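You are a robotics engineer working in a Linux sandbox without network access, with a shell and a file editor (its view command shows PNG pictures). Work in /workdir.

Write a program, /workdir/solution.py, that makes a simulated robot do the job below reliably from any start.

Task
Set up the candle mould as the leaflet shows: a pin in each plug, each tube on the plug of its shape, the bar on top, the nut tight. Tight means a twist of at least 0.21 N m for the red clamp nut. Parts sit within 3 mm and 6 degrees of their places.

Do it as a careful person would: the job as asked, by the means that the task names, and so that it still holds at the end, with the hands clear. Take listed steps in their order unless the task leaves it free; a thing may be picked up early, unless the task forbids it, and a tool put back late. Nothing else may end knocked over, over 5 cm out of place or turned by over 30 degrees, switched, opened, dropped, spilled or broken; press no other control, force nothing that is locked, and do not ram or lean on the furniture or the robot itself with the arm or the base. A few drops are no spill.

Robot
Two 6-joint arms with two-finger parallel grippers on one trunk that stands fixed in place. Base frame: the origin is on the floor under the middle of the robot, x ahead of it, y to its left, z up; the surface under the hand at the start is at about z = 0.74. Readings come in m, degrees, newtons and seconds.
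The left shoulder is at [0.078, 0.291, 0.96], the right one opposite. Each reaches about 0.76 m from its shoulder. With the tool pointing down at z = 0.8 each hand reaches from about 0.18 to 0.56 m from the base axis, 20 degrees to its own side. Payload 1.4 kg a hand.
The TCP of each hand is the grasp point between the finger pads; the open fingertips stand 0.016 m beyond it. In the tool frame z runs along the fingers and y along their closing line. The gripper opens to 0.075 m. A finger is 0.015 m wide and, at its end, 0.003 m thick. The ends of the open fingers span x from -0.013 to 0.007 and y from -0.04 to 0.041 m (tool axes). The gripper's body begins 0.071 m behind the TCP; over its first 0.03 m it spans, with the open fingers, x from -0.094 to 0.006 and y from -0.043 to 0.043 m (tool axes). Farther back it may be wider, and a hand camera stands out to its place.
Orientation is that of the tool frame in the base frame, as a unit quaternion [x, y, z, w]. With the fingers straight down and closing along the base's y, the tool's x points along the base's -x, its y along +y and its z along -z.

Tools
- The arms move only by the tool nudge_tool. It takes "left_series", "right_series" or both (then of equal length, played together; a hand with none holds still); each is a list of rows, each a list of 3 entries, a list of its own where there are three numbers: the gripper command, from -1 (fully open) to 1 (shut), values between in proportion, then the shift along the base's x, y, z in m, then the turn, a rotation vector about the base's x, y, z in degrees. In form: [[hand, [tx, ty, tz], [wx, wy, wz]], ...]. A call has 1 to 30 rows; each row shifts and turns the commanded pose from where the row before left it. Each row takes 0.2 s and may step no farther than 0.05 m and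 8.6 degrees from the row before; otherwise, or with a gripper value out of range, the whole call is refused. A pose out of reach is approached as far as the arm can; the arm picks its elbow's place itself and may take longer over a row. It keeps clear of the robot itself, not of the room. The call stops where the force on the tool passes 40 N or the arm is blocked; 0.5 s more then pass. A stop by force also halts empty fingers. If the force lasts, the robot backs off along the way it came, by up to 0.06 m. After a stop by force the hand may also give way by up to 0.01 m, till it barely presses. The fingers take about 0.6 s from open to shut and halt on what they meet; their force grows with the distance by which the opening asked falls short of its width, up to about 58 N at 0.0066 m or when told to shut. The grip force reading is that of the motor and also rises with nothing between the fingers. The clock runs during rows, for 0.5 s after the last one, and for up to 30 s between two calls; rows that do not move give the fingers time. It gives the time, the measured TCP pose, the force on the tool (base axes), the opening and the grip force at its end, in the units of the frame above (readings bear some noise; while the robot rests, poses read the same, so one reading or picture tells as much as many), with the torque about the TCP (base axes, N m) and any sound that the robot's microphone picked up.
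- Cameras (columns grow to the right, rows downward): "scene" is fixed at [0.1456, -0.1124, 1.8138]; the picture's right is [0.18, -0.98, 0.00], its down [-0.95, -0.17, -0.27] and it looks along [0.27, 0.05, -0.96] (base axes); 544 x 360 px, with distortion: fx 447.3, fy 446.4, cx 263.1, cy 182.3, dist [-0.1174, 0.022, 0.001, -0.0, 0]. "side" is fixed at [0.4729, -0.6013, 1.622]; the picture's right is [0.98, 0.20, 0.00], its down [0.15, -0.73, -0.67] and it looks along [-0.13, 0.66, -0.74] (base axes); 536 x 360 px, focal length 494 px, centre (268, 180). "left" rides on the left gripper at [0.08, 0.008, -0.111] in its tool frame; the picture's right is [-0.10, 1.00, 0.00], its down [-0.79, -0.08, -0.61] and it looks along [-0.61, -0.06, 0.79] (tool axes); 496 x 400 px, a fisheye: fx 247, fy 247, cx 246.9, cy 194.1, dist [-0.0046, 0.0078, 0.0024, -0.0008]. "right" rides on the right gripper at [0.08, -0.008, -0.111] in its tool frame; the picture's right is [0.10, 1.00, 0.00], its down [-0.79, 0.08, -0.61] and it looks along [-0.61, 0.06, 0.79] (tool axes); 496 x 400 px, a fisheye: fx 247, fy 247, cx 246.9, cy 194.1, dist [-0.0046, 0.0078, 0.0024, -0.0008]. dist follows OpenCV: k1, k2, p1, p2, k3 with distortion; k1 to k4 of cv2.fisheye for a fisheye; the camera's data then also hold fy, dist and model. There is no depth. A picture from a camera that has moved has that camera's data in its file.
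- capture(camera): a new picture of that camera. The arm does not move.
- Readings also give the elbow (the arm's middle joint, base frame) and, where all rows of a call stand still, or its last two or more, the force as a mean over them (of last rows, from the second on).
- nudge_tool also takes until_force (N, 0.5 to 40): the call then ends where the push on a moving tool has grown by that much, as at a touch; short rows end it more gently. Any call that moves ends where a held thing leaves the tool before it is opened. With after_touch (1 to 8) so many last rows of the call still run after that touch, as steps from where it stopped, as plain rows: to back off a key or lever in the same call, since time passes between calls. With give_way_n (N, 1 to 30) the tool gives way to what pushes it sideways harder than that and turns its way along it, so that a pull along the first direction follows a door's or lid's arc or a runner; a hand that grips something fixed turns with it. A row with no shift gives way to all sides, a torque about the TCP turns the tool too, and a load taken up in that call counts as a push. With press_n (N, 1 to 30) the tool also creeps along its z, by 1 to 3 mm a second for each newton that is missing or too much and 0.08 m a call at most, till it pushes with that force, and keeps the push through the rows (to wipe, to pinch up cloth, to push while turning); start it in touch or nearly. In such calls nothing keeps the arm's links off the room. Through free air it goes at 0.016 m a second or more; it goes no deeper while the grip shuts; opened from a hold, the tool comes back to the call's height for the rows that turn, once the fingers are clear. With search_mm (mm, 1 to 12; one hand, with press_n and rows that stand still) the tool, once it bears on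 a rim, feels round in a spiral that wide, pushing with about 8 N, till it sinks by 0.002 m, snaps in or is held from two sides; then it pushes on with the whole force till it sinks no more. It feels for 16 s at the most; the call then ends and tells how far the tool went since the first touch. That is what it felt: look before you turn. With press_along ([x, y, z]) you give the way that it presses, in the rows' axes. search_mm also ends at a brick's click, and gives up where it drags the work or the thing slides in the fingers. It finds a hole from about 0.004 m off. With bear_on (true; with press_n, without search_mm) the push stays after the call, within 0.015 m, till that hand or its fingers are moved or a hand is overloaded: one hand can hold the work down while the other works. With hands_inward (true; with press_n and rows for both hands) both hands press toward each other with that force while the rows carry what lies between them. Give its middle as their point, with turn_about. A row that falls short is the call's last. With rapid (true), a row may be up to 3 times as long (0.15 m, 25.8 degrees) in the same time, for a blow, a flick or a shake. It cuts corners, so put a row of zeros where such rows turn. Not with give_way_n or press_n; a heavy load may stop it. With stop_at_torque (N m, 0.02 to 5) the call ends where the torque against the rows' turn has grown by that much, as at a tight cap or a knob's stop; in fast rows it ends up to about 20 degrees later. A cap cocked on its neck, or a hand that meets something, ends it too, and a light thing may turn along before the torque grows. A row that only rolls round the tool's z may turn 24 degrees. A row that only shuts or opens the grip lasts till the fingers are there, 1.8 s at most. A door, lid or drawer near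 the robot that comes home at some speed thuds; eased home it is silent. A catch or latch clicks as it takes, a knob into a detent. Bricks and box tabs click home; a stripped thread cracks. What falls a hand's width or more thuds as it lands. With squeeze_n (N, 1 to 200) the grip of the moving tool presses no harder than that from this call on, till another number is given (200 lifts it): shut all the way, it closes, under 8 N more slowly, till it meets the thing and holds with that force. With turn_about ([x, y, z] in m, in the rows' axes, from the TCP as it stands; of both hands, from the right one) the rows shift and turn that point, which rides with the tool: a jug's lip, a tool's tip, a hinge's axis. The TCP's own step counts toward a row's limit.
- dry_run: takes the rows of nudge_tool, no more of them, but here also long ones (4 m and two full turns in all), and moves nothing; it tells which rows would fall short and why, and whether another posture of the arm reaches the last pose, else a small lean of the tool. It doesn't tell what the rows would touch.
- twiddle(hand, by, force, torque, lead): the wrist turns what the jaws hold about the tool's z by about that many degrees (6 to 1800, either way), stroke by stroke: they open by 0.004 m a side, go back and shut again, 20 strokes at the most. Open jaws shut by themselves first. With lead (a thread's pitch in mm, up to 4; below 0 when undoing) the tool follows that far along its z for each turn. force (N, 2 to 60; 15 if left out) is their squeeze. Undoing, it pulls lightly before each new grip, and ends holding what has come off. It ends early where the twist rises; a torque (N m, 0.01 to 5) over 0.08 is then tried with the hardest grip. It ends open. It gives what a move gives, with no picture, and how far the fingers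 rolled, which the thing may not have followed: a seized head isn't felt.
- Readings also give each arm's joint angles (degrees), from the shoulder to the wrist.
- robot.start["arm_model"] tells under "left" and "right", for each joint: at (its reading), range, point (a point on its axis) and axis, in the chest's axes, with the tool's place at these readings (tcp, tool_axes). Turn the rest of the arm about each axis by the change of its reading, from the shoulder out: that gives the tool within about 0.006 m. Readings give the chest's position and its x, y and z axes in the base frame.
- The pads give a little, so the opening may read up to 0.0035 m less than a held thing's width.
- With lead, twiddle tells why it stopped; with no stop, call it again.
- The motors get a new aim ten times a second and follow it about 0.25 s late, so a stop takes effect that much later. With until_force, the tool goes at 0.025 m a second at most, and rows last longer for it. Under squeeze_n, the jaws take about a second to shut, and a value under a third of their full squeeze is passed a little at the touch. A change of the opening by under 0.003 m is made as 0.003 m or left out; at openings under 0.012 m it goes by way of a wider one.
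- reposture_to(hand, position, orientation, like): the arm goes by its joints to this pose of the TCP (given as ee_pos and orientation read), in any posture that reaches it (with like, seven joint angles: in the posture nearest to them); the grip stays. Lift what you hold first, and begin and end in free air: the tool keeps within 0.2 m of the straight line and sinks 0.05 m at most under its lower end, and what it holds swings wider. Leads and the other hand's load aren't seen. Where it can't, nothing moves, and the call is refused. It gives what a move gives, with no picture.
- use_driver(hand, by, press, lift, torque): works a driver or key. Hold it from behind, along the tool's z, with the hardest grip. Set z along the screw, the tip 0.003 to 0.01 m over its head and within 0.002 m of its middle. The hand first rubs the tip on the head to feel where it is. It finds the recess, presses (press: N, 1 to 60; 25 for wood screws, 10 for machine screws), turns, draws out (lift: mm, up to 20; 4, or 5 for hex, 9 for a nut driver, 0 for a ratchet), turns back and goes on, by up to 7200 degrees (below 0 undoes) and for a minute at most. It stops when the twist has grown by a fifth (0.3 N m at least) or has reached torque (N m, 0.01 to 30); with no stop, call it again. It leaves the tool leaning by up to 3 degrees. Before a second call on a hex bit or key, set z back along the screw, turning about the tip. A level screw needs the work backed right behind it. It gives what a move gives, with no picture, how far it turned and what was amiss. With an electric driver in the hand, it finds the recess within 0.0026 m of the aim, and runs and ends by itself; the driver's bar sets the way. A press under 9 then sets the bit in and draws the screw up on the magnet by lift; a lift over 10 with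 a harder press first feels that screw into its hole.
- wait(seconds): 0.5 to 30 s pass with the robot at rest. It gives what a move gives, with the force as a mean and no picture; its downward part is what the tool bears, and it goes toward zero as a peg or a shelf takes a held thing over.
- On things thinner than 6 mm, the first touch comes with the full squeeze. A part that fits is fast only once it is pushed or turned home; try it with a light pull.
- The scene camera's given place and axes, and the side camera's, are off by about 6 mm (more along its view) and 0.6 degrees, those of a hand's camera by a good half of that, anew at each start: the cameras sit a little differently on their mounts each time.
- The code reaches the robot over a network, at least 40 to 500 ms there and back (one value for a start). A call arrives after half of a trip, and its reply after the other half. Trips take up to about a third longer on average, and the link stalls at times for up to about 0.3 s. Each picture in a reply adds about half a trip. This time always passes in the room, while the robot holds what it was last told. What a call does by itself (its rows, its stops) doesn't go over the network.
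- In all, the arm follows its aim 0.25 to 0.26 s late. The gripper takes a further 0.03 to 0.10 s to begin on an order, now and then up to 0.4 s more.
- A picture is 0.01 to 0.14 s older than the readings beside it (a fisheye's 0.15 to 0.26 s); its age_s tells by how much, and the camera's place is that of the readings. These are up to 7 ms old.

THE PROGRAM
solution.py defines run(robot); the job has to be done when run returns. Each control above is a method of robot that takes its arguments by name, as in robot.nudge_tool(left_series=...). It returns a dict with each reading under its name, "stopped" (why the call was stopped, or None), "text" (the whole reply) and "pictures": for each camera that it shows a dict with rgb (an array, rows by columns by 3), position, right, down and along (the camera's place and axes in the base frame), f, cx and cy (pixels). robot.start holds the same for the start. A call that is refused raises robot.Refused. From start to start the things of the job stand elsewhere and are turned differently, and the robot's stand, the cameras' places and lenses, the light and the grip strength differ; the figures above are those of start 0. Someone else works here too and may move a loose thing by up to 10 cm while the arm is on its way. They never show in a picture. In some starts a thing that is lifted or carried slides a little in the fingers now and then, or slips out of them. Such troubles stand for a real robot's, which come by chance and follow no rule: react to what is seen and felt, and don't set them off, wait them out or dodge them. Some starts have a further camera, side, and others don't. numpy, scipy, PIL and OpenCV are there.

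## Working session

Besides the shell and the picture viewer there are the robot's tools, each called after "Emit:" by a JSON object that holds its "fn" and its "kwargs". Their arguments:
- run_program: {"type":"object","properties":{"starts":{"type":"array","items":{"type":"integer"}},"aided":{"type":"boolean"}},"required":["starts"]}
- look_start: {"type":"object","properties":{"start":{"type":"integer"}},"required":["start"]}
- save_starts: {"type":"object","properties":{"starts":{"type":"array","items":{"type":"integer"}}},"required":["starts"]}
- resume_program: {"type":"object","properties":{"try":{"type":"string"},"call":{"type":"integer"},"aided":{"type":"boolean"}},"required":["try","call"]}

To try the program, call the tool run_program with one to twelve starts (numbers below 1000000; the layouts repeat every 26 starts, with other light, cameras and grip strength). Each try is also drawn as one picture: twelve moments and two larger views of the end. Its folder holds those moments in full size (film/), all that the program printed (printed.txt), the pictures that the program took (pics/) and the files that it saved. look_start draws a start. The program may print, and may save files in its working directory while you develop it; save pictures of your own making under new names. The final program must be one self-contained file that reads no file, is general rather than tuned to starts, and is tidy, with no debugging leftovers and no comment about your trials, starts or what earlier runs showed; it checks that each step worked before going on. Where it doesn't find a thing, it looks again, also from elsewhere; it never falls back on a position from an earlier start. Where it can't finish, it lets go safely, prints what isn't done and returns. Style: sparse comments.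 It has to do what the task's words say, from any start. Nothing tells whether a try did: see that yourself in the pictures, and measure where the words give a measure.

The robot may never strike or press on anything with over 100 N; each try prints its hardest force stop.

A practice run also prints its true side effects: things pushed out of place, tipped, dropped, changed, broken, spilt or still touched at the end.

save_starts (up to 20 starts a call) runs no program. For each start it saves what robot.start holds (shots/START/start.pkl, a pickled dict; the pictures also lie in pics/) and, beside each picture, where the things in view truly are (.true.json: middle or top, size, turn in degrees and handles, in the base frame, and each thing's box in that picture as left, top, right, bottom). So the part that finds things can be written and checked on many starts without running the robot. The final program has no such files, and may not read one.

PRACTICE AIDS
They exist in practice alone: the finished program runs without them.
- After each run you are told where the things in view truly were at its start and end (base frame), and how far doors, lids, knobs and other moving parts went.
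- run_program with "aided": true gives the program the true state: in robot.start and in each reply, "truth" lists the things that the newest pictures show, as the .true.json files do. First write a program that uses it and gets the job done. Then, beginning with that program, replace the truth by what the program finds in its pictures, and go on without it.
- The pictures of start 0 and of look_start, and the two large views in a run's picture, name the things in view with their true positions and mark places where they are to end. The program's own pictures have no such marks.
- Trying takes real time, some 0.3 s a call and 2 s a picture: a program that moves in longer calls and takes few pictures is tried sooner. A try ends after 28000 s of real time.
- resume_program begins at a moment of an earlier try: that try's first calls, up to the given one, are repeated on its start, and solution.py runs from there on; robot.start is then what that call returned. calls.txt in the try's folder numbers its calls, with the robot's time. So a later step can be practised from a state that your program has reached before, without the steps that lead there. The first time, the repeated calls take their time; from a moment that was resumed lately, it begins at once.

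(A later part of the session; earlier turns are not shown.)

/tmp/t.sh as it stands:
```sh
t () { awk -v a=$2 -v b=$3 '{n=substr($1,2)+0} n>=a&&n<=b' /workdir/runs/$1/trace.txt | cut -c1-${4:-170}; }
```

```bash
cd /workdir/dev; sed -n 330,640p p5.py; cat trace.py; cat build.sh
```

```text
    @staticmethod
    def grips(hand, part):
        return hand.gap > max(2 * part.half.min() - 0.006, 0.0008)

    def check(self, grasp, load=True, base=True):
        hand = grasp.hand
        if not self.grips(hand, hand.load):
            raise Trouble('the %s slipped out of the fingers' % hand.load.name)
        view = hand.look() if load or base else None
        if load:
            self.see_load(view, grasp)
        if base:
            self.see_base(view)

    def over(self, grasp, height, aside=(0, 0), yaw=0.0):
        """The tool's pose that holds its load at a height above the goal."""
        return self.base.T @ shifted(grasp.goal, (*aside, height)) @ flat(0, 0, yaw, 0) @ inv(grasp.hand.hold)

    def remaining(self, grasp):
        """The load's shift and turn from its goal, in the mould's axes."""
        return offset(inv(self.base.T) @ grasp.hand.T @ grasp.hand.hold, grasp.goal)

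    def aim(self, grasp, height, tolerance, aside=(0, 0)):
        grasp.hand.settle(self.over(grasp, height, aside), tolerance, grasp.hand.hold[:3, 3], 0.008)

    def push(self, grasp, height, aside=(0, 0)):
        """Lowers the load toward a height; the soft arm presses lightly on whatever is in the way."""
        grasp.hand.line(self.over(grasp, height, aside), 0.003, free=False)
        return self.remaining(grasp)[2]

    def release(self, part, grasp):
        hand = grasp.hand
        part.T, part.fallen, self.grasp = hand.T @ hand.hold, bool(lean_of(grasp.goal) > rad(10)), None
        hand.carry(None)
        hand.follow([hand.links], free=False)
        hand.set_gap(parting_gap(grasp.width))
        hand.line(shifted(hand.T, UP * max(0.05, part.top + 0.04 - hand.T[2, 3])), 0.008)

    def put_down(self, grasp):
        hand, part = grasp.hand, grasp.hand.load
        self.travel(hand, hand.joints(self.over(grasp, 0.045)))
        self.check(grasp, base=False)
        self.aim(grasp, 0.022, 0.002)
        self.push(grasp, -0.006)
        self.release(part, grasp)
        part.lost = self.track(hand.look(), part) is False

    def put_back(self, grasp):
        grasp.goal, grasp.aside = inv(self.base.T) @ grasp.origin, True
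        self.put_down(grasp)

    def move_aside(self, part, obstacles, cost):
        """Moves a part to a spot from which it can be set in place at less than this cost."""
        self.engage(None)
        view = self.scene().without(part.shell())
        for lying in [False] * isinstance(part, (Tube, Bar, Nut)) + [True] * (part.fallen and part.topples):
            plans = []
            for spot in self.free_spots(view, part, obstacles, lying):
                moved = part.at(spot)
                moved.fallen = lying
                onward = self.choose(moved, self.base.T @ part.place, obstacles).cost if len(plans) < 4 else np.inf
                if onward < min(cost - 2, self.AWKWARD * (1 + lying)):
                    plans.append((onward + self.choose(part, spot, self.things(part), True).cost, spot))
            total, spot = min(plans, key=lambda plan: plan[0], default=(np.inf, None))
            if total < 2 * cost:
                part.moves += 1
                return self.put_down(self.pick(part, spot, True))


# ---------------------------------------------------------------- the job

class Job(Cell):
    STROKE, TIGHT, TRIES = rad(15) * Nut.sweep, 0.35, 7

    def prepare(self):
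        for hand in self.hands:
            self.park(hand)
        self.survey()
        for hand in self.hands:
            if not hand.calibrated:
                self.calibrate(hand)
        for part in self.tubes + [self.block, self.bar, self.nut]:
            if part.lost:
                self.find(part)
        pins = sorted(self.pins, key=lambda pin: pin.T[0, 3])
        for pin, x in zip(pins, sorted(Base.SEATS, key=lambda x: -x * self.base.T[0, 0])):
            pin.place = pose((x, 0, Base.PLUG_TOP - Base.HOLE_DEPTH))
        self.order = pins + [self.tubes[k] for k in (1, 2, 0, 3)] + [self.bar, self.nut]

    def in_the_way(self, part):
        """What will stand round a part when its turn comes."""
        before = self.order[:self.order.index(part)]
        return [other.at(self.base.T @ other.place) for other in before] + self.things(part, *before)

    def review(self):
        """Follows things that were moved, and moves parts aside that would be hard to get at in their turn."""
        view = self.scene()
        for part in self.loose():
            if not part.lost:
                self.track(view, part)
        for part in self.loose():
            if part.lost:
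                self.find(part)
        for part in self.loose():
            if part.place is not None:
                obstacles = self.in_the_way(part)
                cost = self.choose(part, self.base.T @ part.place, obstacles).cost
                if cost > self.AWKWARD * (1 + part.moves) and part.moves < 4:
                    self.move_aside(part, obstacles, cost)

    def fetch(self, part):
        """Brings a part to above its place."""
        if self.grasp is not None and self.grasp.aside:
            self.put_down(self.grasp)
        if self.grasp is None:
            self.review()
            self.pick(part, self.base.T @ part.place)
        grasp = self.grasp
        self.travel(grasp.hand, grasp.hand.joints(self.over(grasp, part.rise, (0, part.peek))))
        self.check(grasp)
        return grasp

    def turn(self, grasp, height, angles, press=0.0, sway=0.0):
        """Turns the load through these angles about its axis, with a force down and one that circles sideways."""
        hand, phases = grasp.hand, np.linspace(0, 6 * np.pi, len(angles))
        sway = sway * ramp(np.sin(phases / 6), 0, 0.4)
        forces = np.c_[sway * np.cos(phases), sway * np.sin(phases), 0 * phases - press]
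        path = [hand.pushing(self.over(grasp, height, yaw=yaw), hand.hold[:3, 3], force)
                for yaw, force in zip(angles, forces)]
        hand.follow(path + path[-1:], free=False)
        return self.remaining(grasp)[2]

    def offers(self, grasp, count):
        """Lowers the load again and again at points round its goal, and yields how high it stays each time."""
        part = grasp.hand.load
        for k in range(count):
            aside = part.leeway * np.sqrt(k / 6) * np.array([np.cos(2.4 * k), np.sin(2.4 * k)])
            self.aim(grasp, part.entry + 0.01, 0.003)
            if part.peek:
                self.aim(grasp, part.entry + 0.009, 0.003, (0, part.peek))
            self.check(grasp, load=part not in self.pins)
            self.aim(grasp, part.entry + 0.004, 0.001, aside)
            yield self.push(grasp, part.entry - 0.009, aside)

    def sink(self, grasp, height):
        """Presses the load on down, and stirs it where it hangs, as the bar does on a leaning pin."""
        part, rock = grasp.hand.load, rad(4) * np.clip(1.4 * np.sin(np.linspace(0, 2 * np.pi, 27)[1:]), -1, 1)
        for k in range(part.stirs + 1):
            if k:
                height = self.turn(grasp, height, rock * (-1) ** k, 3, 2.5)
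            if height < 0.7 * part.entry:
                for _ in range(2):
                    height = self.push(grasp, max(height - 0.012, -0.005)) if height > 0.0015 else height
                if height < 0.005:
                    miss = self.remaining(grasp)
                    return norm(miss[:2]) < 0.005 and abs(miss[5]) < part.skew
            elif k and height > part.entry - 0.001:
                break
        return False

    def leave(self, part, grasp, height=0.0):
        """Lets go of a part on the mould, and makes sure that it sits at this height above its place."""
        self.release(part, grasp)
        part.place, part.seat, part.doubt = grasp.goal, shifted(grasp.goal, UP * height), part.play()
        for _ in range(2):
            view = grasp.hand.look()
            self.see_base(view)
            if self.see_seated(view, part, np.arange(0.006, 0.022, 0.003)):
                break
            grasp.hand.line(shifted(grasp.hand.T, (-0.02, 0, 0.02)))
        else:
            part.seat, part.lost = None, True
            raise Trouble('the %s is not on the mould' % part.name)
        miss = offset(part.seat, part.place)
        if miss[2] > height + 0.004 or abs(miss[5]) > 3 * part.skew:
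            raise Trouble('the %s does not sit right' % part.name)

    def set_part(self, part):
        grasp = self.fetch(part)
        if not any(self.sink(grasp, height) for height in self.offers(grasp, 8)):
            raise Trouble('the %s does not go home' % part.name)
        if part in self.pins:
            part.sunk = Base.HOLE_DEPTH
        self.leave(part, grasp)
        part.seat = part.place

    def start_nut(self, nut):
        grasp, stroke = self.fetch(nut), np.linspace(0, -self.STROKE, 14)
        for height in self.offers(grasp, 12):
            if height > 0.0105:
                height = self.turn(grasp, height, np.zeros(24), 2, 1.8)
            if height < 0.0105 and norm(self.remaining(grasp)[:2]) < 0.005:
                pulled = self.turn(grasp, self.turn(grasp, height, stroke, 3), stroke[-1:], -3)
                if pulled < height + 0.003:
                    self.turn(grasp, pulled, stroke[-1:])
                    return self.leave(nut, grasp, Nut.THREAD_START)
                grasp.hand.line(shifted(grasp.hand.T, 0.012 * UP))
        raise Trouble('the nut does not take the thread')

    def spin(self, grasp, height, idle):
        """One quick stroke on the gripped nut. Tells whether it ran freely."""
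        hand, gap = grasp.hand, grasp.hand.gap
        self.turn(grasp, height, np.linspace(0, -self.STROKE, 14))
        idle.append(hand.twist)
        return abs(hand.gap - gap) < 0.001 and norm(self.remaining(grasp)[:2]) < 0.005 and hand.twist < 0.2

    def wring(self, grasp, height, idle):
        """One stroke in steps, with the twist read at rest after each. Tells whether the nut is tight."""
        hand, angle, twist = grasp.hand, 0.0, 0.0
        while angle > -self.STROKE and twist < self.TIGHT:
            step = min((self.TIGHT + 0.08 - twist) / Nut.FIRMNESS, rad(18), self.STROKE + angle + 1e-6)
            self.turn(grasp, height, angle - step * np.array([1 / 3, 2 / 3, 1]))
            if not self.grips(hand, self.nut) or norm(self.remaining(grasp)[:2]) > 0.006:
                raise Trouble('the fingers slid off the nut')
            angle, twist = angle - step, hand.twist - np.median(idle)
        return twist >= self.TIGHT

    def tighten(self, nut):
        grasp = self.approach(nut, self.base.T @ nut.place)
        hand, idle = grasp.hand, [0.07]
        hand.hold, height = grasp.hold, np.clip(nut.seat[2, 3] - nut.place[2, 3], 0, Nut.THREAD_START)
        free = True
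        for _ in range(36):
            free &= height > Nut.PITCH
            self.aim(grasp, height, 0.0016)
            hand.set_gap(0, squeeze_n=nut.squeeze if free else 200)
            if not self.grips(hand, nut):
                raise Trouble('the fingers missed the nut')
            if free:
                free = self.spin(grasp, height, idle)
            elif self.wring(grasp, height, idle):
                return self.leave(nut, grasp)
            if not self.grips(hand, nut):
                raise Trouble('the fingers slid off the nut')
            height = max(height - Nut.PITCH * self.STROKE / (2 * np.pi), 0)
            nut.seat = shifted(nut.place, UP * height)
            hand.set_gap(parting_gap(grasp.width))
            self.turn(grasp, height, np.linspace(-self.STROKE, 0, 14))
        raise Trouble('the nut does not get tight')

    def recover(self):
        """Notes a part that has left the fingers, and lifts the hand clear."""
        hand = self.active
        if hand is None:
            return
        part = hand.load
        if part is not None:
            hand.set_gap(0)
            if not self.grips(hand, part):
                self.ends = self.grasp.origin, self.base.T @ self.grasp.goal
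                part.T, part.lost, part.fallen, self.grasp = levelled(hand.T @ hand.hold), True, True, None
                hand.carry(None)
        elif hand.grip > 0.9:
            hand.set_gap(hand.gap + 0.014)
        hand.line(shifted(hand.T, UP * max(0.03, TABLE + 0.2 - hand.T[2, 3])), 0.008, free=False)

    def steps(self):
        yield 'finding the parts', self.prepare
        for part in self.order[:-1]:
            yield 'setting the ' + part.name, self.set_part, part
        yield 'starting the nut', self.start_nut, self.nut
        yield 'tightening the nut', self.tighten, self.nut
        yield 'parking the hands', self.engage, None

    def attempt(self, step, *parts):
        for k in range(self.TRIES):
            try:
                if k:
                    self.recover()
                return step(*parts)
            except Trouble:
                if k == self.TRIES - 1:
                    raise

    def let_go(self):
        """Puts back what is held, or else sets it down right below."""
        grasp = self.grasp
        with suppress(Trouble):
            self.put_back(grasp)
        if self.grasp is not None:
            hand = grasp.hand
            drop = hand.load.at(hand.T @ hand.hold).bottom - TABLE
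            hand.line(shifted(hand.T, -UP * (drop + 0.005)), 0.004, free=False, until_force=6)
            self.release(hand.load, grasp)

    def give_up(self):
        with suppress(Trouble):
            self.recover()
            if self.grasp is not None:
                self.let_go()
            self.engage(None)


def run(robot):
    job = Job(robot)
    for name, *step in job.steps():
        try:
            job.attempt(*step)
        except Trouble as trouble:
            print('Not done: %s and what comes after it, as %s.' % (name, trouble))
            return job.give_up()
    print('The mould is set up and the nut is tight.')


# ======== dev harness
import pickle as _pk, traceback as _tb, os as _os, time as _time, io as _io, types as _ty
np.set_printoptions(precision=1,suppress=True,linewidth=220)
U=np.repeat([1e3,57.3],3)
KIT=('wick pin','mould tube','wick bar','clamp nut','mould base')
class Rec:
    def __init__(s,robot):
        s._r=robot; s.start=robot.start; s.Refused=robot.Refused; s.log=[('start',{},robot.start)]; s.n=0; s.t=0; s.fits=[]; s.known={}; s.job=None
    def __getattr__(s,n):
        if n.startswith('_'): raise AttributeError(n)
        f=getattr(s._r,n)
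        def g(**k):
            r=f(**k); s.n+=1; s.t=r.get('time',s.t)
            c=dict(r); c['pictures']={a:dict(p,rgb=cv2.imencode('.png',p['rgb'])[1]) for a,p in r.get('pictures',{}).items()}
            s.log.append((n,k,c))
            _watch(r.get('truth',[]))
            if 'left the tool' in str(r.get('stopped')): P('! slip',[(t['name'][:9],t['centre'],t['tilt']) for t in r.get('truth',[]) for h in s.job.hands if h.load and h.load.name.split()[0] in t['name'] and norm(h.T[:2,3]-t['centre'][:2])<.09],'hand',s.job.active.T[:3,3]*1e3)
            if r.get('stopped') or 'out of reach' in r.get('text',''): P('STOP',r.get('stopped') or [l for l in r['text'].split('\n') if 'out of reach' in l][0][:150])
            for l in r.get('text','').split('\n'):
                if 'sound' in l or 'hear' in l: P('SOUND',l[:150])
            return r
        return g
    def __getstate__(s): return {}
def _watch(truth):
    """reports things that moved while not in a hand"""
    held=[h.load.name.split()[0] for h in R.job.hands if h.load] if R.job else []
    for t in truth:
        if t['name']!='wick pin' and any(w in t['name'] for w in KIT):
            old=R.known.get(t['name']); mine=any(w in t['name'] for w in held)
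            if old and not mine and not old[2] and (norm(np.subtract(old[0],t['centre']))>0.004 or abs(old[1]['tilt']-t['tilt'])>5): P('! moved',t['name'],old[0],'->',t['centre'],old[1]['yaw'],t['yaw'],'tilt',t['tilt'])
            R.known[t['name']]=(t['centre'],t,mine)
R=None
_F=open('trace.txt','w')
def P(*a):
    print('[%d %.0fs]'%(R.n,R.t),*a,file=_F,flush=True)
    if str(a[0]).startswith(('DONE','!')): print(('[%d %.0fs] '%(R.n,R.t)+' '.join(map(str,a)))[:260])
def _wrap(cls,name,after):
    if not hasattr(cls,name): return
    f=getattr(cls,name)
    def g(s,*a,**k):
        r=f(s,*a,**k)
        try: after(s,r,*a,**k)
        except Exception as e: P('(harness)',name,repr(e))
        return r
    g.__name__=name; setattr(cls,name,g)
_search=search; _Fit=Fit; _depth=[0]
def _shot(view,part,T,txt):
    try:
        uv=view.project(apply(T,visible_edges(view,part,T)[:,:3])); R.fits.append((R.n,getattr(part,'name','fingers'),uv.astype(np.float32),txt))
    except Exception: pass
def search(view,part,prior,*a,**k):
    _depth[0]+=1; f=_search(view,part,prior,*a,**k); _depth[0]-=1
    if not _depth[0]: _logfit(view,part,prior,f)
    return f
def _logfit(view,part,prior,f):
    n=getattr(part,'name','fingers'); _shot(view,part,f.T,'%s %.2f'%(n[:6],f.quality)); P('    fit',n,'q %.2f sup %.0f'%(f.quality,f.support),offset(f.T,prior)*U)
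_scan=scan
def scan(view,part,prior,*a,**k):
    _depth[0]+=1; f=_scan(view,part,prior,*a,**k); _depth[0]-=1; _logfit(view,part,prior,f); return f
class Fit(_Fit):
    def __init__(s,view,part,prior,*a,**k):
        _Fit.__init__(s,view,part,prior,*a,**k)
        if not _depth[0]: _logfit(view,part,prior,s)
def _truth():
    for n,k,r in R.log[::-1]:
        if 'truth' in r: return r['truth']
    return []
def _truerel(job,part,goal,near):
    """true middle of the part relative to its goal, in the mould's axes"""
    th=_truth(); b=[t for t in th if 'mould base' in t['name']] or [R.known['candle mould base'][1]]
    c=[t for t in th if part.name.split()[0] in t['name'] and 'block' not in t['name']]
    if not c: return None
    t=min(c,key=lambda t:norm(np.subtract(t['centre'],near))); y=rad(b[0]['yaw'])
    y+=np.pi*(np.cos(y-yaw_of(job.base.T))<0)
    d=apply(inv(flat(*b[0]['centre'][:2],y)),np.array(t['centre']))-apply(goal,UP*part.height/2)
    return d*1e3,t['yaw']-b[0]['yaw'],t['tilt']
def _rel(job,g):
    h=g.hand; return offset(inv(job.base.T)@h.T@h.hold,g.goal)*U
def _aftercheck(s,r,g,*a,**k):
    h=g.hand; p=h.load; m=apply(h.T@h.hold,UP*p.height/2); est=(apply(inv(s.base.T),m)-apply(g.goal,UP*p.height/2))*1e3
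    t=_truerel(s,p,g.goal,m) if R.known else None
    P(' check',_rel(s,g),'gap %.1f'%(h.gap*1e3),'hold',offset(h.hold@pose(apply(g.G,g.pinch)),inv(g.G)@pose(apply(g.G,g.pinch)))*U,*(('err',est-t[0],t[1:]) if t else ()))
def _bt(s,g): return ('true',_truerel(s,s.bar,g.goal,apply(g.hand.T@g.hand.hold,UP*.005)),_pins(s)) if R.known and g.hand.load is s.bar else ()
def _F3(h): return h.reply[h.side+'_ft_force']
_wrap(Hand,'line',lambda s,r,T,*a,**k:P('   line',r,offset(s.T,T)*U))
_wrap(Hand,'set_gap',lambda s,r,g,**k:P('  gap %.1f -> %.1f force %s'%(g*1e3,s.gap*1e3,s.reply[s.side+'_grip_force'])))
_wrap(Hand,'calibrate',lambda s,r,*a:P('  cal',r,np.degrees(s.errors[:6])))
_wrap(Cell,'approach',lambda s,g,part,*a:P('grasp',part.name,'cost %.1f'%g.cost,g.hand.side,'tilt %.0f'%np.degrees(np.arctan2(norm(g.G[:2,2]),-g.G[2,2])),'pinch',apply(g.G,g.pinch)*1e3,'rough' if a[1:] and a[1] else ''))
_wrap(Cell,'check',_aftercheck)
_wrap(Cell,'travel',lambda s,r,h,q,*a:P('  travel',h.side,offset(h.T,h.tool(q))*U))
_wrap(Cell,'push',lambda s,r,g,h,*a,**k:P(' push to %.1f'%(h*1e3),_rel(s,g),'F',_F3(g.hand),*_bt(s,g)))
_wrap(Job,'turn',lambda s,r,g,h,*a,**k:P(' turn at %.1f'%(h*1e3),_rel(s,g),'F',_F3(g.hand),'Tz',g.hand.twist,*_bt(s,g)))
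_wrap(Job,'leave',lambda s,r,p,*a:P('left',offset(p.seat,p.place)*U,*([_truerel(s,p,p.place,p.middle)] if R.known else ())))
def _pins(s):
    o=[]
    for p in sorted(s.pins,key=lambda p:p.place[0,3]):
        t=_truerel(s,p,p.place,p.middle) if R.known else None
        o.append('%s/%d'%((2*t[0][:2]).round(),t[2]) if t else '')
    return ' | '.join(o)
_wrap(Cell,'put_down',lambda s,r,g:P('! staged','lying' if lean_of(g.goal)>.2 else ''))
_wrap(Cell,'find',lambda s,r,p:P('! found',p.name,p.middle*1e3,'lean %.0f'%np.degrees(lean_of(p.T))))
_init=Trouble.__init__
def _tinit(s,*a): _init(s,*a); P('! trouble',*a)
Trouble.__init__=_tinit
def _verdict(job):
    R.capture(camera='scene')
    if R.known: P('DONE',' '.join('%s %s'%(p.name[:3],'?' if t is None else '%.1f/%d/%d'%(norm(t[0]),t[1]%(360//p.turns) if p.turns else 0,t[2])) for p in job.order for t in [_truerel(job,p,p.place,apply(job.base.T@p.place,UP*p.height/2))]))
    else: P('DONE')
_run=globals().get('run')
def _save(job,i): _pk.dump(dict(step=i,n=R.n,job=_dump(job.__dict__)),open('state%d.pkl'%i,'wb'))
def run(robot):
    global R
    R=Rec(robot); first=0
    R.log[0]=('start',{},dict(robot.start,pictures={a:dict(p,rgb=cv2.imencode('.png',p['rgb'])[1]) for a,p in robot.start.get('pictures',{}).items()}))
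    try:
        if RESUME:
            ds=[_pk.load(open(f,'rb')) for f in RESUME.split(',')]
            d=min(ds,key=lambda d:sum(norm(h.q-h.chain.read(robot.start)) for h in _load(d['job'])['hands']))
            first,R.n=d['step'],d['n']; job=Job.__new__(Job); job.__dict__=_load(d['job'])
        else: job=Job(R)
        R.job=job
        for i,(_,f,*a) in enumerate(job.steps()):
            if i<first: continue
            P('==== step',i,'set_'+a[0].name.split()[-1] if f.__name__=='set_part' else f.__name__,[getattr(x,'name',x) for x in a]); _save(job,i)
            try: job.attempt(f,*a)
            except Trouble as e:
                P('! GIVE UP',e); job.give_up(); break
        _verdict(job)
    except Exception:
        P('! '+_tb.format_exc()[-250:].replace('\n',' | ')); P(_tb.format_exc())
        for c in ('scene',R.job.active.side if R.job and R.job.active else 'scene'): R.capture(camera=c)
    finally:
        _pk.dump((R.log,R.fits),open('log.pkl','wb'))
def _dump(o):
    class Pk(_pk.Pickler):
        def persistent_id(s,x):
            if x is R: return 'R'
            if isinstance(x,(type,_ty.FunctionType)) and globals().get(x.__name__) is x: return x.__name__
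    b=_io.BytesIO(); Pk(b).dump(o); return b.getvalue()
def _load(b):
    class Un(_pk.Unpickler):
        def persistent_load(s,n): return globals().get(n) or type(n,(),{})
    return Un(_io.BytesIO(b)).load()
#!/bin/bash
# build.sh final | dev [state.pkl] [extra.py]
cd /workdir/dev
if [ "$1" = final ]; then cat p[0-9].py > ../solution.py
else { cat p[0-9].py; echo; echo "RESUME='$2'"; [ -n "$3" ] && cat $3; cat trace.py; } > ../solution.py; fi
python3 -c "import ast;ast.parse(open('/workdir/solution.py').read())" && wc -l ../solution.py
```

```bash
cd /workdir; . /tmp/t.sh; grep -n "==== step" runs/028_start39/trace.txt | head; t 028_start39 0 66 200 | tail -n 75
```

```text
1:[0 0s] ==== step 0 prepare []
75:[33 86s] ==== step 1 set_pin ['pin']
[30 82s]   travel right [-1.7 -1.2 -0.6 -0.3  0.2  0.2]
[32 86s]   travel right [ 0.6 -0.3 -1.1  0.   0.4  0.1]
[33 86s]     fit fingers q 0.89 sup 77 [ 8.1  1.6 -2.1  0.2 -0.3 -0.1]
[33 86s]     fit base q 0.80 sup 164 [-8.2 -2.2 11.   4.4 -0.8  2.5]
[33 86s]     fit base q 0.80 sup 164 [-0.1 -0.   0.1  0.   0.   0. ]
[33 86s]   cal [0.4] [-0.2  0.1  0.7  2.3  1.3 -3.7]
[33 86s]     fit base q 0.76 sup 158 [ 8.7  7.3  0.1 -0.7 -0.7  2.7]
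[33 86s]     fit base q 0.76 sup 159 [ 0.4  0.4 -0.3  0.1 -0.1  0.1]
[33 86s]   cal [1.2 1.4] [-0.2 -0.3  0.5  3.5  0.8 -3.5]
[33 86s]     fit base q 0.74 sup 129 [ 4.2 10.8  1.5 -0.3  1.4  0.9]
[33 86s]     fit base q 0.74 sup 130 [ 0.4  0.8 -0.7  0.2 -0.1  0.1]
[33 86s]   cal [1.1 1.9 1.8] [-0.3 -0.4  0.8  3.1  0.9 -3.7]
[33 86s]     fit base q 0.72 sup 142 [0.2 2.9 0.4 0.3 0.3 1.3]
[33 86s]     fit base q 0.72 sup 142 [ 0.   0.1 -0.1  0.  -0.   0. ]
[33 86s]   cal [1.2 1.8 2.1 1.1] [-0.2 -0.5  0.7  3.2  1.1 -3.5]
[33 86s]     fit base q 0.81 sup 167 [4.3 1.4 0.4 0.2 1.3 3.1]
[33 86s]     fit base q 0.81 sup 166 [ 0.1  0.  -0.1  0.1  0.   0.1]
[33 86s]   cal [1.1 1.9 2.1 1.2 1.9] [-0.  -0.7  0.6  3.1  1.3 -3. ]
[33 86s]     fit base q 0.78 sup 160 [ 5.7  1.8  1.  -0.1  0.4  2.7]
[33 86s]     fit base q 0.78 sup 159 [ 0.4  0.1 -0.2  0.1 -0.2  0.1]
[33 86s]   cal [1.4 1.8 2.3 1.3 2.4 1.6] [-0.  -0.4  0.2  3.5  1.2 -2.9]
[33 86s] ==== step 1 set_pin ['pin']
[34 86s]     fit pin block q 0.77 sup 57 [ 0.1 -0.  -0.1 -0.  -0.  -0.2]
[34 86s]     fit round tube q 0.55 sup 50 [-0.8 -0.1 -0.2  0.  -0.  -0. ]
[34 86s]     fit square tube q 0.74 sup 71 [ 0.   0.1 -0.1  0.1 -0.1  0. ]
[34 86s]     fit oval tube q 0.64 sup 57 [ 0.3 -0.1 -0.2  0.  -0.1 -2.5]
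[34 86s]     fit hexagonal tube q 0.66 sup 53 [ 0.2  0.2 -0.1  0.1 -0.   4.3]
[35 92s]   gap 20.0 -> 20.5 force 0.0
[36 96s]   travel right [-1.  -0.  -1.3 -0.2  0.3 -0.1]
[37 96s]     fit pin block q 0.62 sup 48 [-1.2 -2.7 -2.5 -0.3 -0.  -0.2]
[37 96s]     fit bar q 0.81 sup 52 [-1.8 -3.2 -1.9 -0.4  0.1 -0.1]
[37 96s]     fit pin q 0.64 sup 21 [ 0.1 -0.1  0.1  2.   0.9 -0. ]
[38 99s]    line True [-0.2 -0.4 -0.4 -0.3 -0.   0.1]
[39 99s]     fit pin block q 0.74 sup 56 [ 1.   0.8 -2.5 -0.3 -0.1  0.1]
[39 99s]     fit bar q 0.82 sup 59 [ 0.6  0.8 -1.7 -0.4  0.1  0.1]
[39 99s]     fit pin q 0.52 sup 17 [-0.   0.1 -0.2  2.5 -0.3 -0. ]
[39 99s] grasp pin cost 1.3 right tilt 35 pinch [ 0.  0. 55.] 
[40 103s]    line True [ 1.   1.3  1.3 -0.   0.  -0. ]
[41 105s]    line True [ 1.4  0.8  1.1  0.2 -0.2  0. ]
[42 107s]    line True [-1.3 -1.1 -0.8 -0.2  0.3  0. ]
[43 109s]    line True [-0.2 -0.8 -0.2  0.   0.1 -0.4]
[44 109s]     fit pin block q 0.68 sup 50 [-0.   0.2 -2.2 -0.4 -0.2 -0.2]
[44 109s]     fit pin q 0.70 sup 22 [0.4 0.1 1.6 1.9 1.9 0. ]
[45 111s]   gap 0.0 -> 2.9 force 58.2
[46 113s]    line True [-1.3 -0.6 -2.8 -0.2  0.7 -0.1]
[47 116s]    line True [-1.7 -0.9 -3.1 -0.1  0.5  0.2]
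[47 116s]  check [-134.3   49.2   32.     1.    -1.8  -23.8] gap 2.9 hold [-3.6  0.  -0.1  0.   0.   0. ] err [-1.9 -2.2 -0.2] (-9.0, 3)
[48 120s]   travel right [ 0.1  2.2  2.6  0.5 -0.5  0.1]
[49 120s]     fit pin q 0.94 sup 20 [ 0.8  1.  -6.3  0.6 -0.5  0. ]
[49 120s]     fit base q 0.74 sup 150 [ 0.2 -2.1 -1.9 -0.3  0.3 -0.1]
[49 120s]  check [ 5.4 -1.2 43.7 -1.3 -1.3  0.3] gap 2.9 hold [-0.3  0.2  5.3 -0.2 -0.8  0.1] err [ 2.4 -3.2 -5.5] (15.0, 1)
[50 122s]    line True [-0.8 -0.9  0.2  0.   0.2  0.1]
[51 122s]     fit base q 0.73 sup 148 [-0.9 -0.2 -2.  -0.3  0.3  0. ]
[51 122s]  check [-0.7  0.3 26.2  0.2 -0.1  0.1] gap 2.9 hold [-0.3  0.2  5.3 -0.2 -0.8  0.1] err [ 2.2 -2.9 -6. ] (15.0, 3)
[52 125s]    line True [ 1.4  1.6  1.5  0.4 -0.3 -0.1]
[53 126s]    line True [ 0.8 -0.8 -0.9 -0.  -0.1 -0.1]
[54 128s]    line True [-0.1 -0.9  0.6 -0.4  0.1 -0. ]
[55 130s]    line True [ 1.7 -0.3  1.2 -0.  -0.3 -0. ]
[56 133s]    line True [ 2.4  1.9  3.3  0.4 -0.6 -0.2]
[56 133s]  push to 7.0 [ 2.3 -3.2 10.4 -0.6 -0.4 -0.2] F [1.7, 0.0, 1.4]
[57 136s]    line True [ 3.8  4.1  3.9  0.9 -1.1  0.2]
[57 136s]  push to -1.6 [ 5.  -5.1  2.5 -1.1 -0.9  0.2] F [1.6, 0.4, 1.3]
[58 138s]    line True [ 4.2  2.6  5.6  0.8 -1.1  0.1]
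[58 138s]  push to -5.0 [ 3.4 -5.3  0.9 -1.1 -0.8  0.1] F [0.3, 0.1, 2.2]
[59 141s]    line True [ 0.3  1.   0.6  0.3 -0.3  0.1]
[60 141s]     fit base q 0.74 sup 150 [ 0.2  0.5 -1.6 -0.4  0.3  0. ]
[60 141s]  check [ 0.9 -0.5 26.1 -0.3 -0.4  0.1] gap 2.9 hold [-0.3  0.2  5.3 -0.2 -0.8  0.1] err [ 2.6 -3.3 -6.1] (15.0, 2)
[61 143s]    line True [ 1.1  2.   2.1  0.6 -0.4 -0.1]
[62 145s]    line True [ 0.3  0.8  0.3  0.2 -0.2  0.1]
[63 147s]    line True [ 0.3  0.9  0.3  0.1 -0.3  0.1]
[64 149s]    line True [ 0.2 -0.6 -0.1 -0.1  0.2 -0.1]
[65 151s]    line True [ 2.5  2.5  2.2  0.5 -0.7 -0.2]
[65 151s]  push to 7.0 [ 2.4 -2.7  9.3 -0.7 -0.5 -0.2] F [1.3, 0.3, 1.9]
[66 154s]    line True [ 4.6  2.2  3.4  0.7 -1.  -0.1]
[66 154s]  push to -2.7 [ 2.8 -5.7  1.  -1.  -0.7 -0.1] F [-1.6, -0.5, 1.0]
```

```bash
cd /workdir; grep -h "check" runs/028_*/trace.txt | grep "gap [0-5]\.[0-9] " | awk '{print}' | cut -c1-190 | awk 'NR%4==0' | head -70
```

```text
[72 174s]  check [-192.5   38.9   33.8   -0.7   -2.9  -21.6] gap 2.7 hold [-0.6  0.   0.9  0.   0.   0. ] err [-0.6 -0.1 -1.5] (-6.0, 3)
[99 229s]  check [ 2.5  1.4 45.2  0.3  0.3 -0.1] gap 2.7 hold [-0.5  0.   0.3  0.1  0.3 -0. ] err [-0.2  0.1  0. ] (15.0, 0)
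[126 284s]  check [ 0.8 -0.1 27.4  0.1 -0.3 -0.1] gap 2.7 hold [ 0.2 -0.  -0.4 -0.   0.3  0. ] err [ 1.6 -1.1 -0.8] (15.0, 2)
[70 154s]  check [-140.6  118.    33.6    0.6   -2.3  -30.6] gap 2.7 hold [-0.1  0.  -0.7  0.   0.   0. ] err [ 0.5  1.  -0.6] (-1.0, 3)
[101 212s]  check [ 0.1 -0.7 45.6  0.7 -0.1 -0.2] gap 2.7 hold [ 1.5  0.1 -0.7 -0.2  0.8  0.1] err [-0.  -0.2  0.4] (-1.0, 1)
[128 261s]  check [ 1.2 -0.3 27.3 -0.3 -0.2  0.1] gap 2.7 hold [ 1.1  0.1 -1.3 -0.2 -0.4  0.1] err [-1.   0.9  0.1] (16.0, 1)
[69 152s]  check [-242.9   33.3   33.9    1.9   -2.    -5.1] gap 2.7 hold [-1.1  0.  -1.2  0.   0.   0. ] err [-0.6 -5.1 -1.4] (-6.0, 3)
[95 199s]  check [ 1.2  0.1 44.3  0.3 -0.3 -0. ] gap 2.7 hold [-0.2  0.1  2.1 -0.1  0.1  0.1] err [-0.1  0.9 -0.9] (29.0, 1)
[120 241s]  check [-1.   2.4 23.8 -0.1  0.1  0.2] gap 2.7 hold [-0.4  0.2  0.2 -0.  -0.2 -0. ] err [ 1.1 -1.5 -1.4] (15.0, 1)
[69 178s]  check [-188.4   51.2   34.9    3.1   -2.1  -12.9] gap 2.6 hold [0.7 0.  0.9 0.  0.  0. ] err [-1.3 -1.  -1.4] (17.0, 3)
[97 240s]  check [ 2.6  0.2 46.5 -0.9  0.2 -0. ] gap 2.6 hold [-1.4  0.1  2.7 -0.  -0.9  0. ] err [-0.3  0.9 -0.7] (15.0, 1)
[123 296s]  check [ 1.8 -0.6 27.4 -0.1 -0.2  0.2] gap 2.6 hold [-0.8 -0.   0.3 -0.1  0.5  0.1] err [-0.4 -0.5  0.2] (30.0, 1)
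[67 155s]  check [-239.    83.6   37.     1.9   -1.9  -26.4] gap 2.5 hold [-0.5  0.  -0.3  0.   0.   0. ] err [ 0.2 -0.5 -0.3] (-12.0, 3)
[91 202s]  check [ 3.7  2.6 45.2  0.5 -0.1  0.5] gap 2.5 hold [ 0.2  0.   0.4 -0.1  0.6  0. ] err [-0.4  0.2 -0. ] (15.0, 0)
[119 252s]  check [ 0.5 -0.8 25.2  0.  -0.1 -0.1] gap 2.5 hold [ 0.2  0.1 -1.4 -0.  -0.1  0. ] err [ 0.5 -0.8 -0. ] (0.0, 1)
[60 141s]  check [ 0.9 -0.5 26.1 -0.3 -0.4  0.1] gap 2.9 hold [-0.3  0.2  5.3 -0.2 -0.8  0.1] err [ 2.6 -3.3 -6.1] (15.0, 2)
[92 205s]  check [-0.3  0.5 23.9  0.1 -0.  -0. ] gap 2.9 hold [-0.3  0.2  5.3 -0.2 -0.8  0.1] err [ 2.7 -3.7 -5.3] (15.0, 3)
[121 264s]  check [ 0.9 -0.4 26.1 -0.3 -0.1 -0.1] gap 2.9 hold [-0.3  0.3  5.3 -0.2 -0.8  0.1] err [ 2.9 -3.1 -6.1] (15.0, 2)
[151 324s]  check [-0.2  0.6 24.6 -0.  -0.1  0.1] gap 2.9 hold [-0.3  0.3  5.3 -0.2 -0.8  0.1] err [ 2.7 -3.4 -5.6] (15.0, 3)
[181 386s]  check [ 2.2 -0.9 47.4 -0.2 -0.2 -0. ] gap 2.9 hold [-0.3  0.3  5.3 -0.2 -0.8  0.1] err [ 2.  -3.7 -5.8] (14.0, 2)
[203 429s]  check [ 0.   0.1 25.3  0.1 -0.2  0. ] gap 2.9 hold [-0.3  0.3  5.3 -0.2 -0.8  0.1] err [ 2.9 -2.9 -5.9] (14.0, 3)
[231 486s]  check [-0.   0.8 24.6  0.1  0.2  0.1] gap 2.9 hold [-0.3  0.3  5.3 -0.2 -0.8  0.1] err [ 2.1 -3.2 -5.6] (14.0, 3)
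[256 536s]  check [ 0.1  0.8 24.8 -0.1  0.2 -0. ] gap 2.9 hold [-0.2  0.3  5.4 -0.2 -0.7  0.1] err [ 2.3 -3.1 -5.4] (14.0, 3)
[287 597s]  check [ 0.5 -0.2 25.  -0.1  0.2  0. ] gap 2.9 hold [-0.2  0.3  5.4 -0.2 -0.7  0.1] err [ 2.6 -3.1 -6.2] (14.0, 3)
[313 650s]  check [ 0.1  0.6 24.9  0.1  0.  -0.1] gap 2.9 hold [-0.3  0.3  5.3 -0.2 -0.8  0.1] err [ 2.2 -3.4 -5.3] (14.0, 3)
[346 717s]  check [-1.5 -1.5 26.5 -0.2  0.1 -0.1] gap 2.9 hold [-0.3  0.3  5.3 -0.2 -0.8  0.1] err [ 2.6 -3.4 -5.7] (14.0, 3)
[372 769s]  check [-0.4  0.2 24.8 -0.   0.  -0. ] gap 2.9 hold [-0.2  0.3  5.3 -0.2 -0.7  0.1] err [ 2.6 -3.7 -5.4] (14.0, 3)
[397 819s]  check [-0.1  0.3 25.3 -0.1  0.1  0.1] gap 2.9 hold [-0.2  0.3  5.3 -0.2 -0.7  0.1] err [ 2.  -3.6 -5.9] (14.0, 3)
[431 890s]  check [ 0.8 -0.4 45.4 -0.2 -0.4 -0. ] gap 2.9 hold [-0.3  0.3  5.3 -0.2 -0.8  0.1] err [ 2.5 -3.2 -5.8] (14.0, 2)
[451 928s]  check [ 0.2  0.7 25.4 -0.  -0.   0. ] gap 2.9 hold [-0.3  0.3  5.3 -0.2 -0.8  0.1] err [ 2.2 -3.3 -5.8] (14.0, 3)
[479 984s]  check [ 1.4 -0.  27.2 -0.  -0.2  0.1] gap 2.9 hold [-0.3  0.3  5.3 -0.2 -0.8  0.1] err [ 2.3 -3.  -6. ] (14.0, 3)
[46 110s]  check [ 1.6 -0.5 26.6 -0.4 -0.2  0.4] gap 2.5 hold [ 0.9 -0.1  1.1 -0.  -0.4  0. ] err [ 0.4 -1.2 -1.6] (16.0, 1)
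[91 193s]  check [-258.4   24.8   35.6    1.1   -2.7  -23. ] gap 2.5 hold [-1.   0.   0.4  0.   0.   0. ] err [-0.7 -0.7  0.3] (-8.0, 3)
[118 244s]  check [-1.3  4.  36.6  1.3  0.9  0.1] gap 2.7 hold [-0.8  0.  -0.6  0.   0.6 -0. ] err [ 0.5 -0.1 -0.7] (15.0, 1)
[48 125s]  check [ 1.5 -0.9 26.5 -0.3 -0.2  0.1] gap 2.7 hold [-3.1 -0.1  1.  -0.1  1.1  0.1] err [-0.6 -0.7 -0.7] (45.0, 1)
[92 215s]  check [-207.   -31.4   35.4    1.3   -2.5   -3.5] gap 2.7 hold [-3.6  0.   2.5  0.   0.   0. ] err [-1.9 -0.3 -0.8] (27.0, 4)
[119 269s]  check [-0.5  2.2 45.   1.   0.7  0. ] gap 2.7 hold [-0.3  0.2  0.6  0.1  1.1 -0.1] err [0.1 0.4 0.8] (45.0, 1)
[46 116s]  check [ 2.1 -0.9 28.9 -0.2 -0.3  0.2] gap 2.6 hold [ 1.3  0.2 -0.6 -0.1  0.6  0. ] err [ 1.8 -0.7 -0.3] (15.0, 2)
[90 200s]  check [-183.8   31.3   35.5   -1.    -2.4  -42.1] gap 2.7 hold [-1.9  0.  -0.4  0.   0.   0. ] err [-2.2 -2.3 -0.8] (-27.0, 3)
[114 244s]  check [ 0.9 -0.1 46.5 -0.2 -0.3 -0.3] gap 2.7 hold [-0.9  0.1 -0.9 -0.1 -0.3  0. ] err [ 0.7 -1.  -0.7] (-16.0, 1)
[74 162s]  check [ 0.4 -0.2 25.7  0.   0.2  0.1] gap 2.6 hold [-2.2 -0.  -1.5 -0.1  0.4  0. ] err [ 0.6 -0.2 -0.5] (-13.0, 0)
[121 242s]  check [-303.4  -16.9   34.     0.1   -1.     0.4] gap 2.6 hold [2.9 0.  0.6 0.  0.  0. ] err [ 0.8  1.  -0.2] (-30.0, 3)
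[149 295s]  check [-0.7 -1.8 43.5 -1.1  0.1 -0.1] gap 2.6 hold [ 1.9 -0.1  5.4 -0.1 -0.9  0.1] err [-0.6 -1.9 -3.7] (-15.0, 1)
[79 181s]  check [ 1.7 -0.6 27.5 -0.3 -0.1  0.2] gap 2.9 hold [ 1.  -0.  -1.4 -0.   0.5  0. ] err [-0.2 -0.4 -0.7] (30.0, 1)
[114 246s]  check [ 1.1 -0.3 27.4 -0.  -0.1 -0.1] gap 2.6 hold [-1.2 -0.1 -1.4 -0.1  0.1  0.1] err [ 0.4 -1.   0.2] (0.0, 2)
[175 365s]  check [-130.3  -35.5   32.7    3.     1.9  -22.9] gap 2.6 hold [2.3 0.  0.  0.  0.  0. ] err [ 1.2  0.  -2.6] (-24.0, 3)
```

```bash
cd /workdir/dev; cat show.py lib.py rp.py; python3 show.py 028_start39 49 -p pin -z 6 2>&1 | tail -3
```

```text
"""show.py RUN calls... [-z zoom] [-p part to centre on] [-n cols] [-w window px] [-r raw]"""
from lib import *
import argparse
def loadlog(run):
    d=sorted(glob.glob(f'/workdir/runs/{run}*'),key=len)[0]; log,fits=pickle.load(open(d+'/log.pkl','rb'))
    for n,k,r in log:
        for p in r.get('pictures',{}).values():
            if p['rgb'].ndim<3: p['rgb']=cv2.imdecode(p['rgb'],1)
    return log,fits
if __name__=='__main__':
    ap=argparse.ArgumentParser(); ap.add_argument('run'); ap.add_argument('calls',type=int,nargs='*'); ap.add_argument('-z',type=float,default=1.3); ap.add_argument('-p'); ap.add_argument('-n',type=int,default=3); ap.add_argument('-w',type=int,default=110); ap.add_argument('-r',action='store_true'); ap.add_argument('-o',type=int,default=0); ap.add_argument('-g',type=float,default=.75)
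    a=ap.parse_args(); log,fits=loadlog(a.run); ims=[]
    for c in a.calls:
        i=c-a.o
        while log[i][0]!='capture': i-=1
        v=View(list(log[i][2]['pictures'].values())[0]); F={}
        for n,name,uv,txt in fits:
            if n==i+a.o and (name not in F or float(txt[-4:])>=float(F[name][1][-4:])): F[name]=(uv,txt)
        crop=None
        if a.p:
            u=[uv for name,(uv,_) in F.items() if a.p==name or (a.p in name and a.p not in F)]; crop=(*(np.mean(u[0],0) if u and len(u[0]) else (247,170)),a.w,a.w)
        im=draw(v,[] if a.r else [(uv,col) for (uv,_),col in zip(F.values(),[(0,255,0),(0,255,255),(255,255,0),(255,0,255)]*3)],a.z,crop,f'{i+a.o} '+' '.join(t for _,t in F.values()),a.g)
        ims.append(im)
    H,W=max(i.shape[0] for i in ims),max(i.shape[1] for i in ims)
    sheet([cv2.copyMakeBorder(i,0,H-i.shape[0],0,W-i.shape[1],0) for i in ims],a.n)
import os,glob,json,pickle,time,sys
for _f in sorted(glob.glob('/workdir/dev/p[0-9].py')): exec(compile(open(_f).read(),_f,'exec'))
np.set_printoptions(precision=3,suppress=True,linewidth=200)
def load(path):
    p=json.load(open(path+'.json')); p['rgb']=cv2.imread(path+'.png')[...,::-1].copy(); return p
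def truth(s):
    th={}
    for f in glob.glob(f'/workdir/shots/{s}/pics/*.true.json'):
        for t in json.load(open(f))['things']: th[(t['name'],tuple(t['centre']))]=t
    return list(th.values())
def draw(v,uvs,scale=2,crop=None,text='',gamma=1):
    im=np.ascontiguousarray((255*(v.image[...,::-1].clip(0,255)/255)**gamma).astype(np.uint8))
    im=cv2.resize(im,None,fx=scale,fy=scale,interpolation=cv2.INTER_CUBIC)
    for uv,c in uvs:
        for u in np.reshape(uv,(-1,2)):
            if np.all(np.abs(u)<2000): cv2.circle(im,tuple(np.round(((u+.5)*scale-.5)*16).astype(int)),14,c,-1,cv2.LINE_AA,4)
    if crop is not None:
        x,y,w,h=[int(a*scale) for a in crop]; im=cv2.copyMakeBorder(im,h,h,w,w,cv2.BORDER_CONSTANT); x=int(np.clip(x,0,im.shape[1]-2*w)); y=int(np.clip(y,0,im.shape[0]-2*h)); im=im[y+h-h//2:y+2*h-h//2,x+w-w//2:x+2*w-w//2].copy()
    for k,t in enumerate(text.split('\n')): cv2.putText(im,t,(3,14+15*k),0,.45,(0,0,0),3); cv2.putText(im,t,(3,14+15*k),0,.45,(0,255,255),1)
    return im
def overlay(v,part,T): return v.project(apply(T,visible_edges(v,part,T)[:,:3]))
def sheet(ims,n,path='/tmp/a.png'):
    ims=list(ims)
    while len(ims)%n: ims.append(ims[0]*0)
    cv2.imwrite(path,np.vstack([np.hstack(ims[i:i+n]) for i in range(0,len(ims),n)]))
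def state(path):
    import io
    class Un(pickle.Unpickler):
        def persistent_load(s,n): return globals().get(n) or (None if n=="R" else type(n,(),{}))
    job=Job.__new__(Job); job.__dict__=Un(io.BytesIO(pickle.load(open(path,'rb'))['job'])).load(); return job
"""replay: hand views with the hand's estimated pose and the truth"""
from show import *
import re
def replay(run,step,upto=None,off=0):
    d=sorted(glob.glob(f'/workdir/runs/{run}*'),key=len)[0]; log,_=pickle.load(open(d+'/log.pkl','rb'))
    job=state(f'{d}/state{step}.pkl'); n0=pickle.load(open(f'{d}/state{step}.pkl','rb'))['n']
    n1=pickle.load(open(f'{d}/state{upto}.pkl','rb'))['n'] if upto and os.path.exists(f'{d}/state{upto}.pkl') else len(log)+off-1
    known={}
    for c in range(n0+1,n1+1):
        n,k,r=log[c-off]
        for t in r.get('truth',[]): known[t['name']]=t
        if n=='nudge_tool':
            for h in job.hands:
                if h.side+'_series' in k: h.take(r)
        if n=='capture' and k['camera']!='scene':
            h=[h for h in job.hands if h.side==k['camera']][0]; p=dict(r['pictures'][h.side]); p['rgb']=cv2.imdecode(p['rgb'],1)
            class Rb:
                def capture(s,camera): return dict(pictures={camera:p})
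            h.robot=Rb(); yield c,job,h,h.look(),dict(known,all=r.get('truth',[]))
def truerel(job,known,name):
    """true pose of a thing's middle in the mould's frame"""
    b=known['candle mould base']; y=rad(b['yaw']); y+=np.pi*(np.cos(y-yaw_of(job.base.T))<0)
    t=[t for k,t in known.items() if name in k][0]
    return inv(flat(*b['centre'][:2],y))@flat(*t['centre'][:2],rad(t['yaw']),t['centre'][2]),t['tilt']
```

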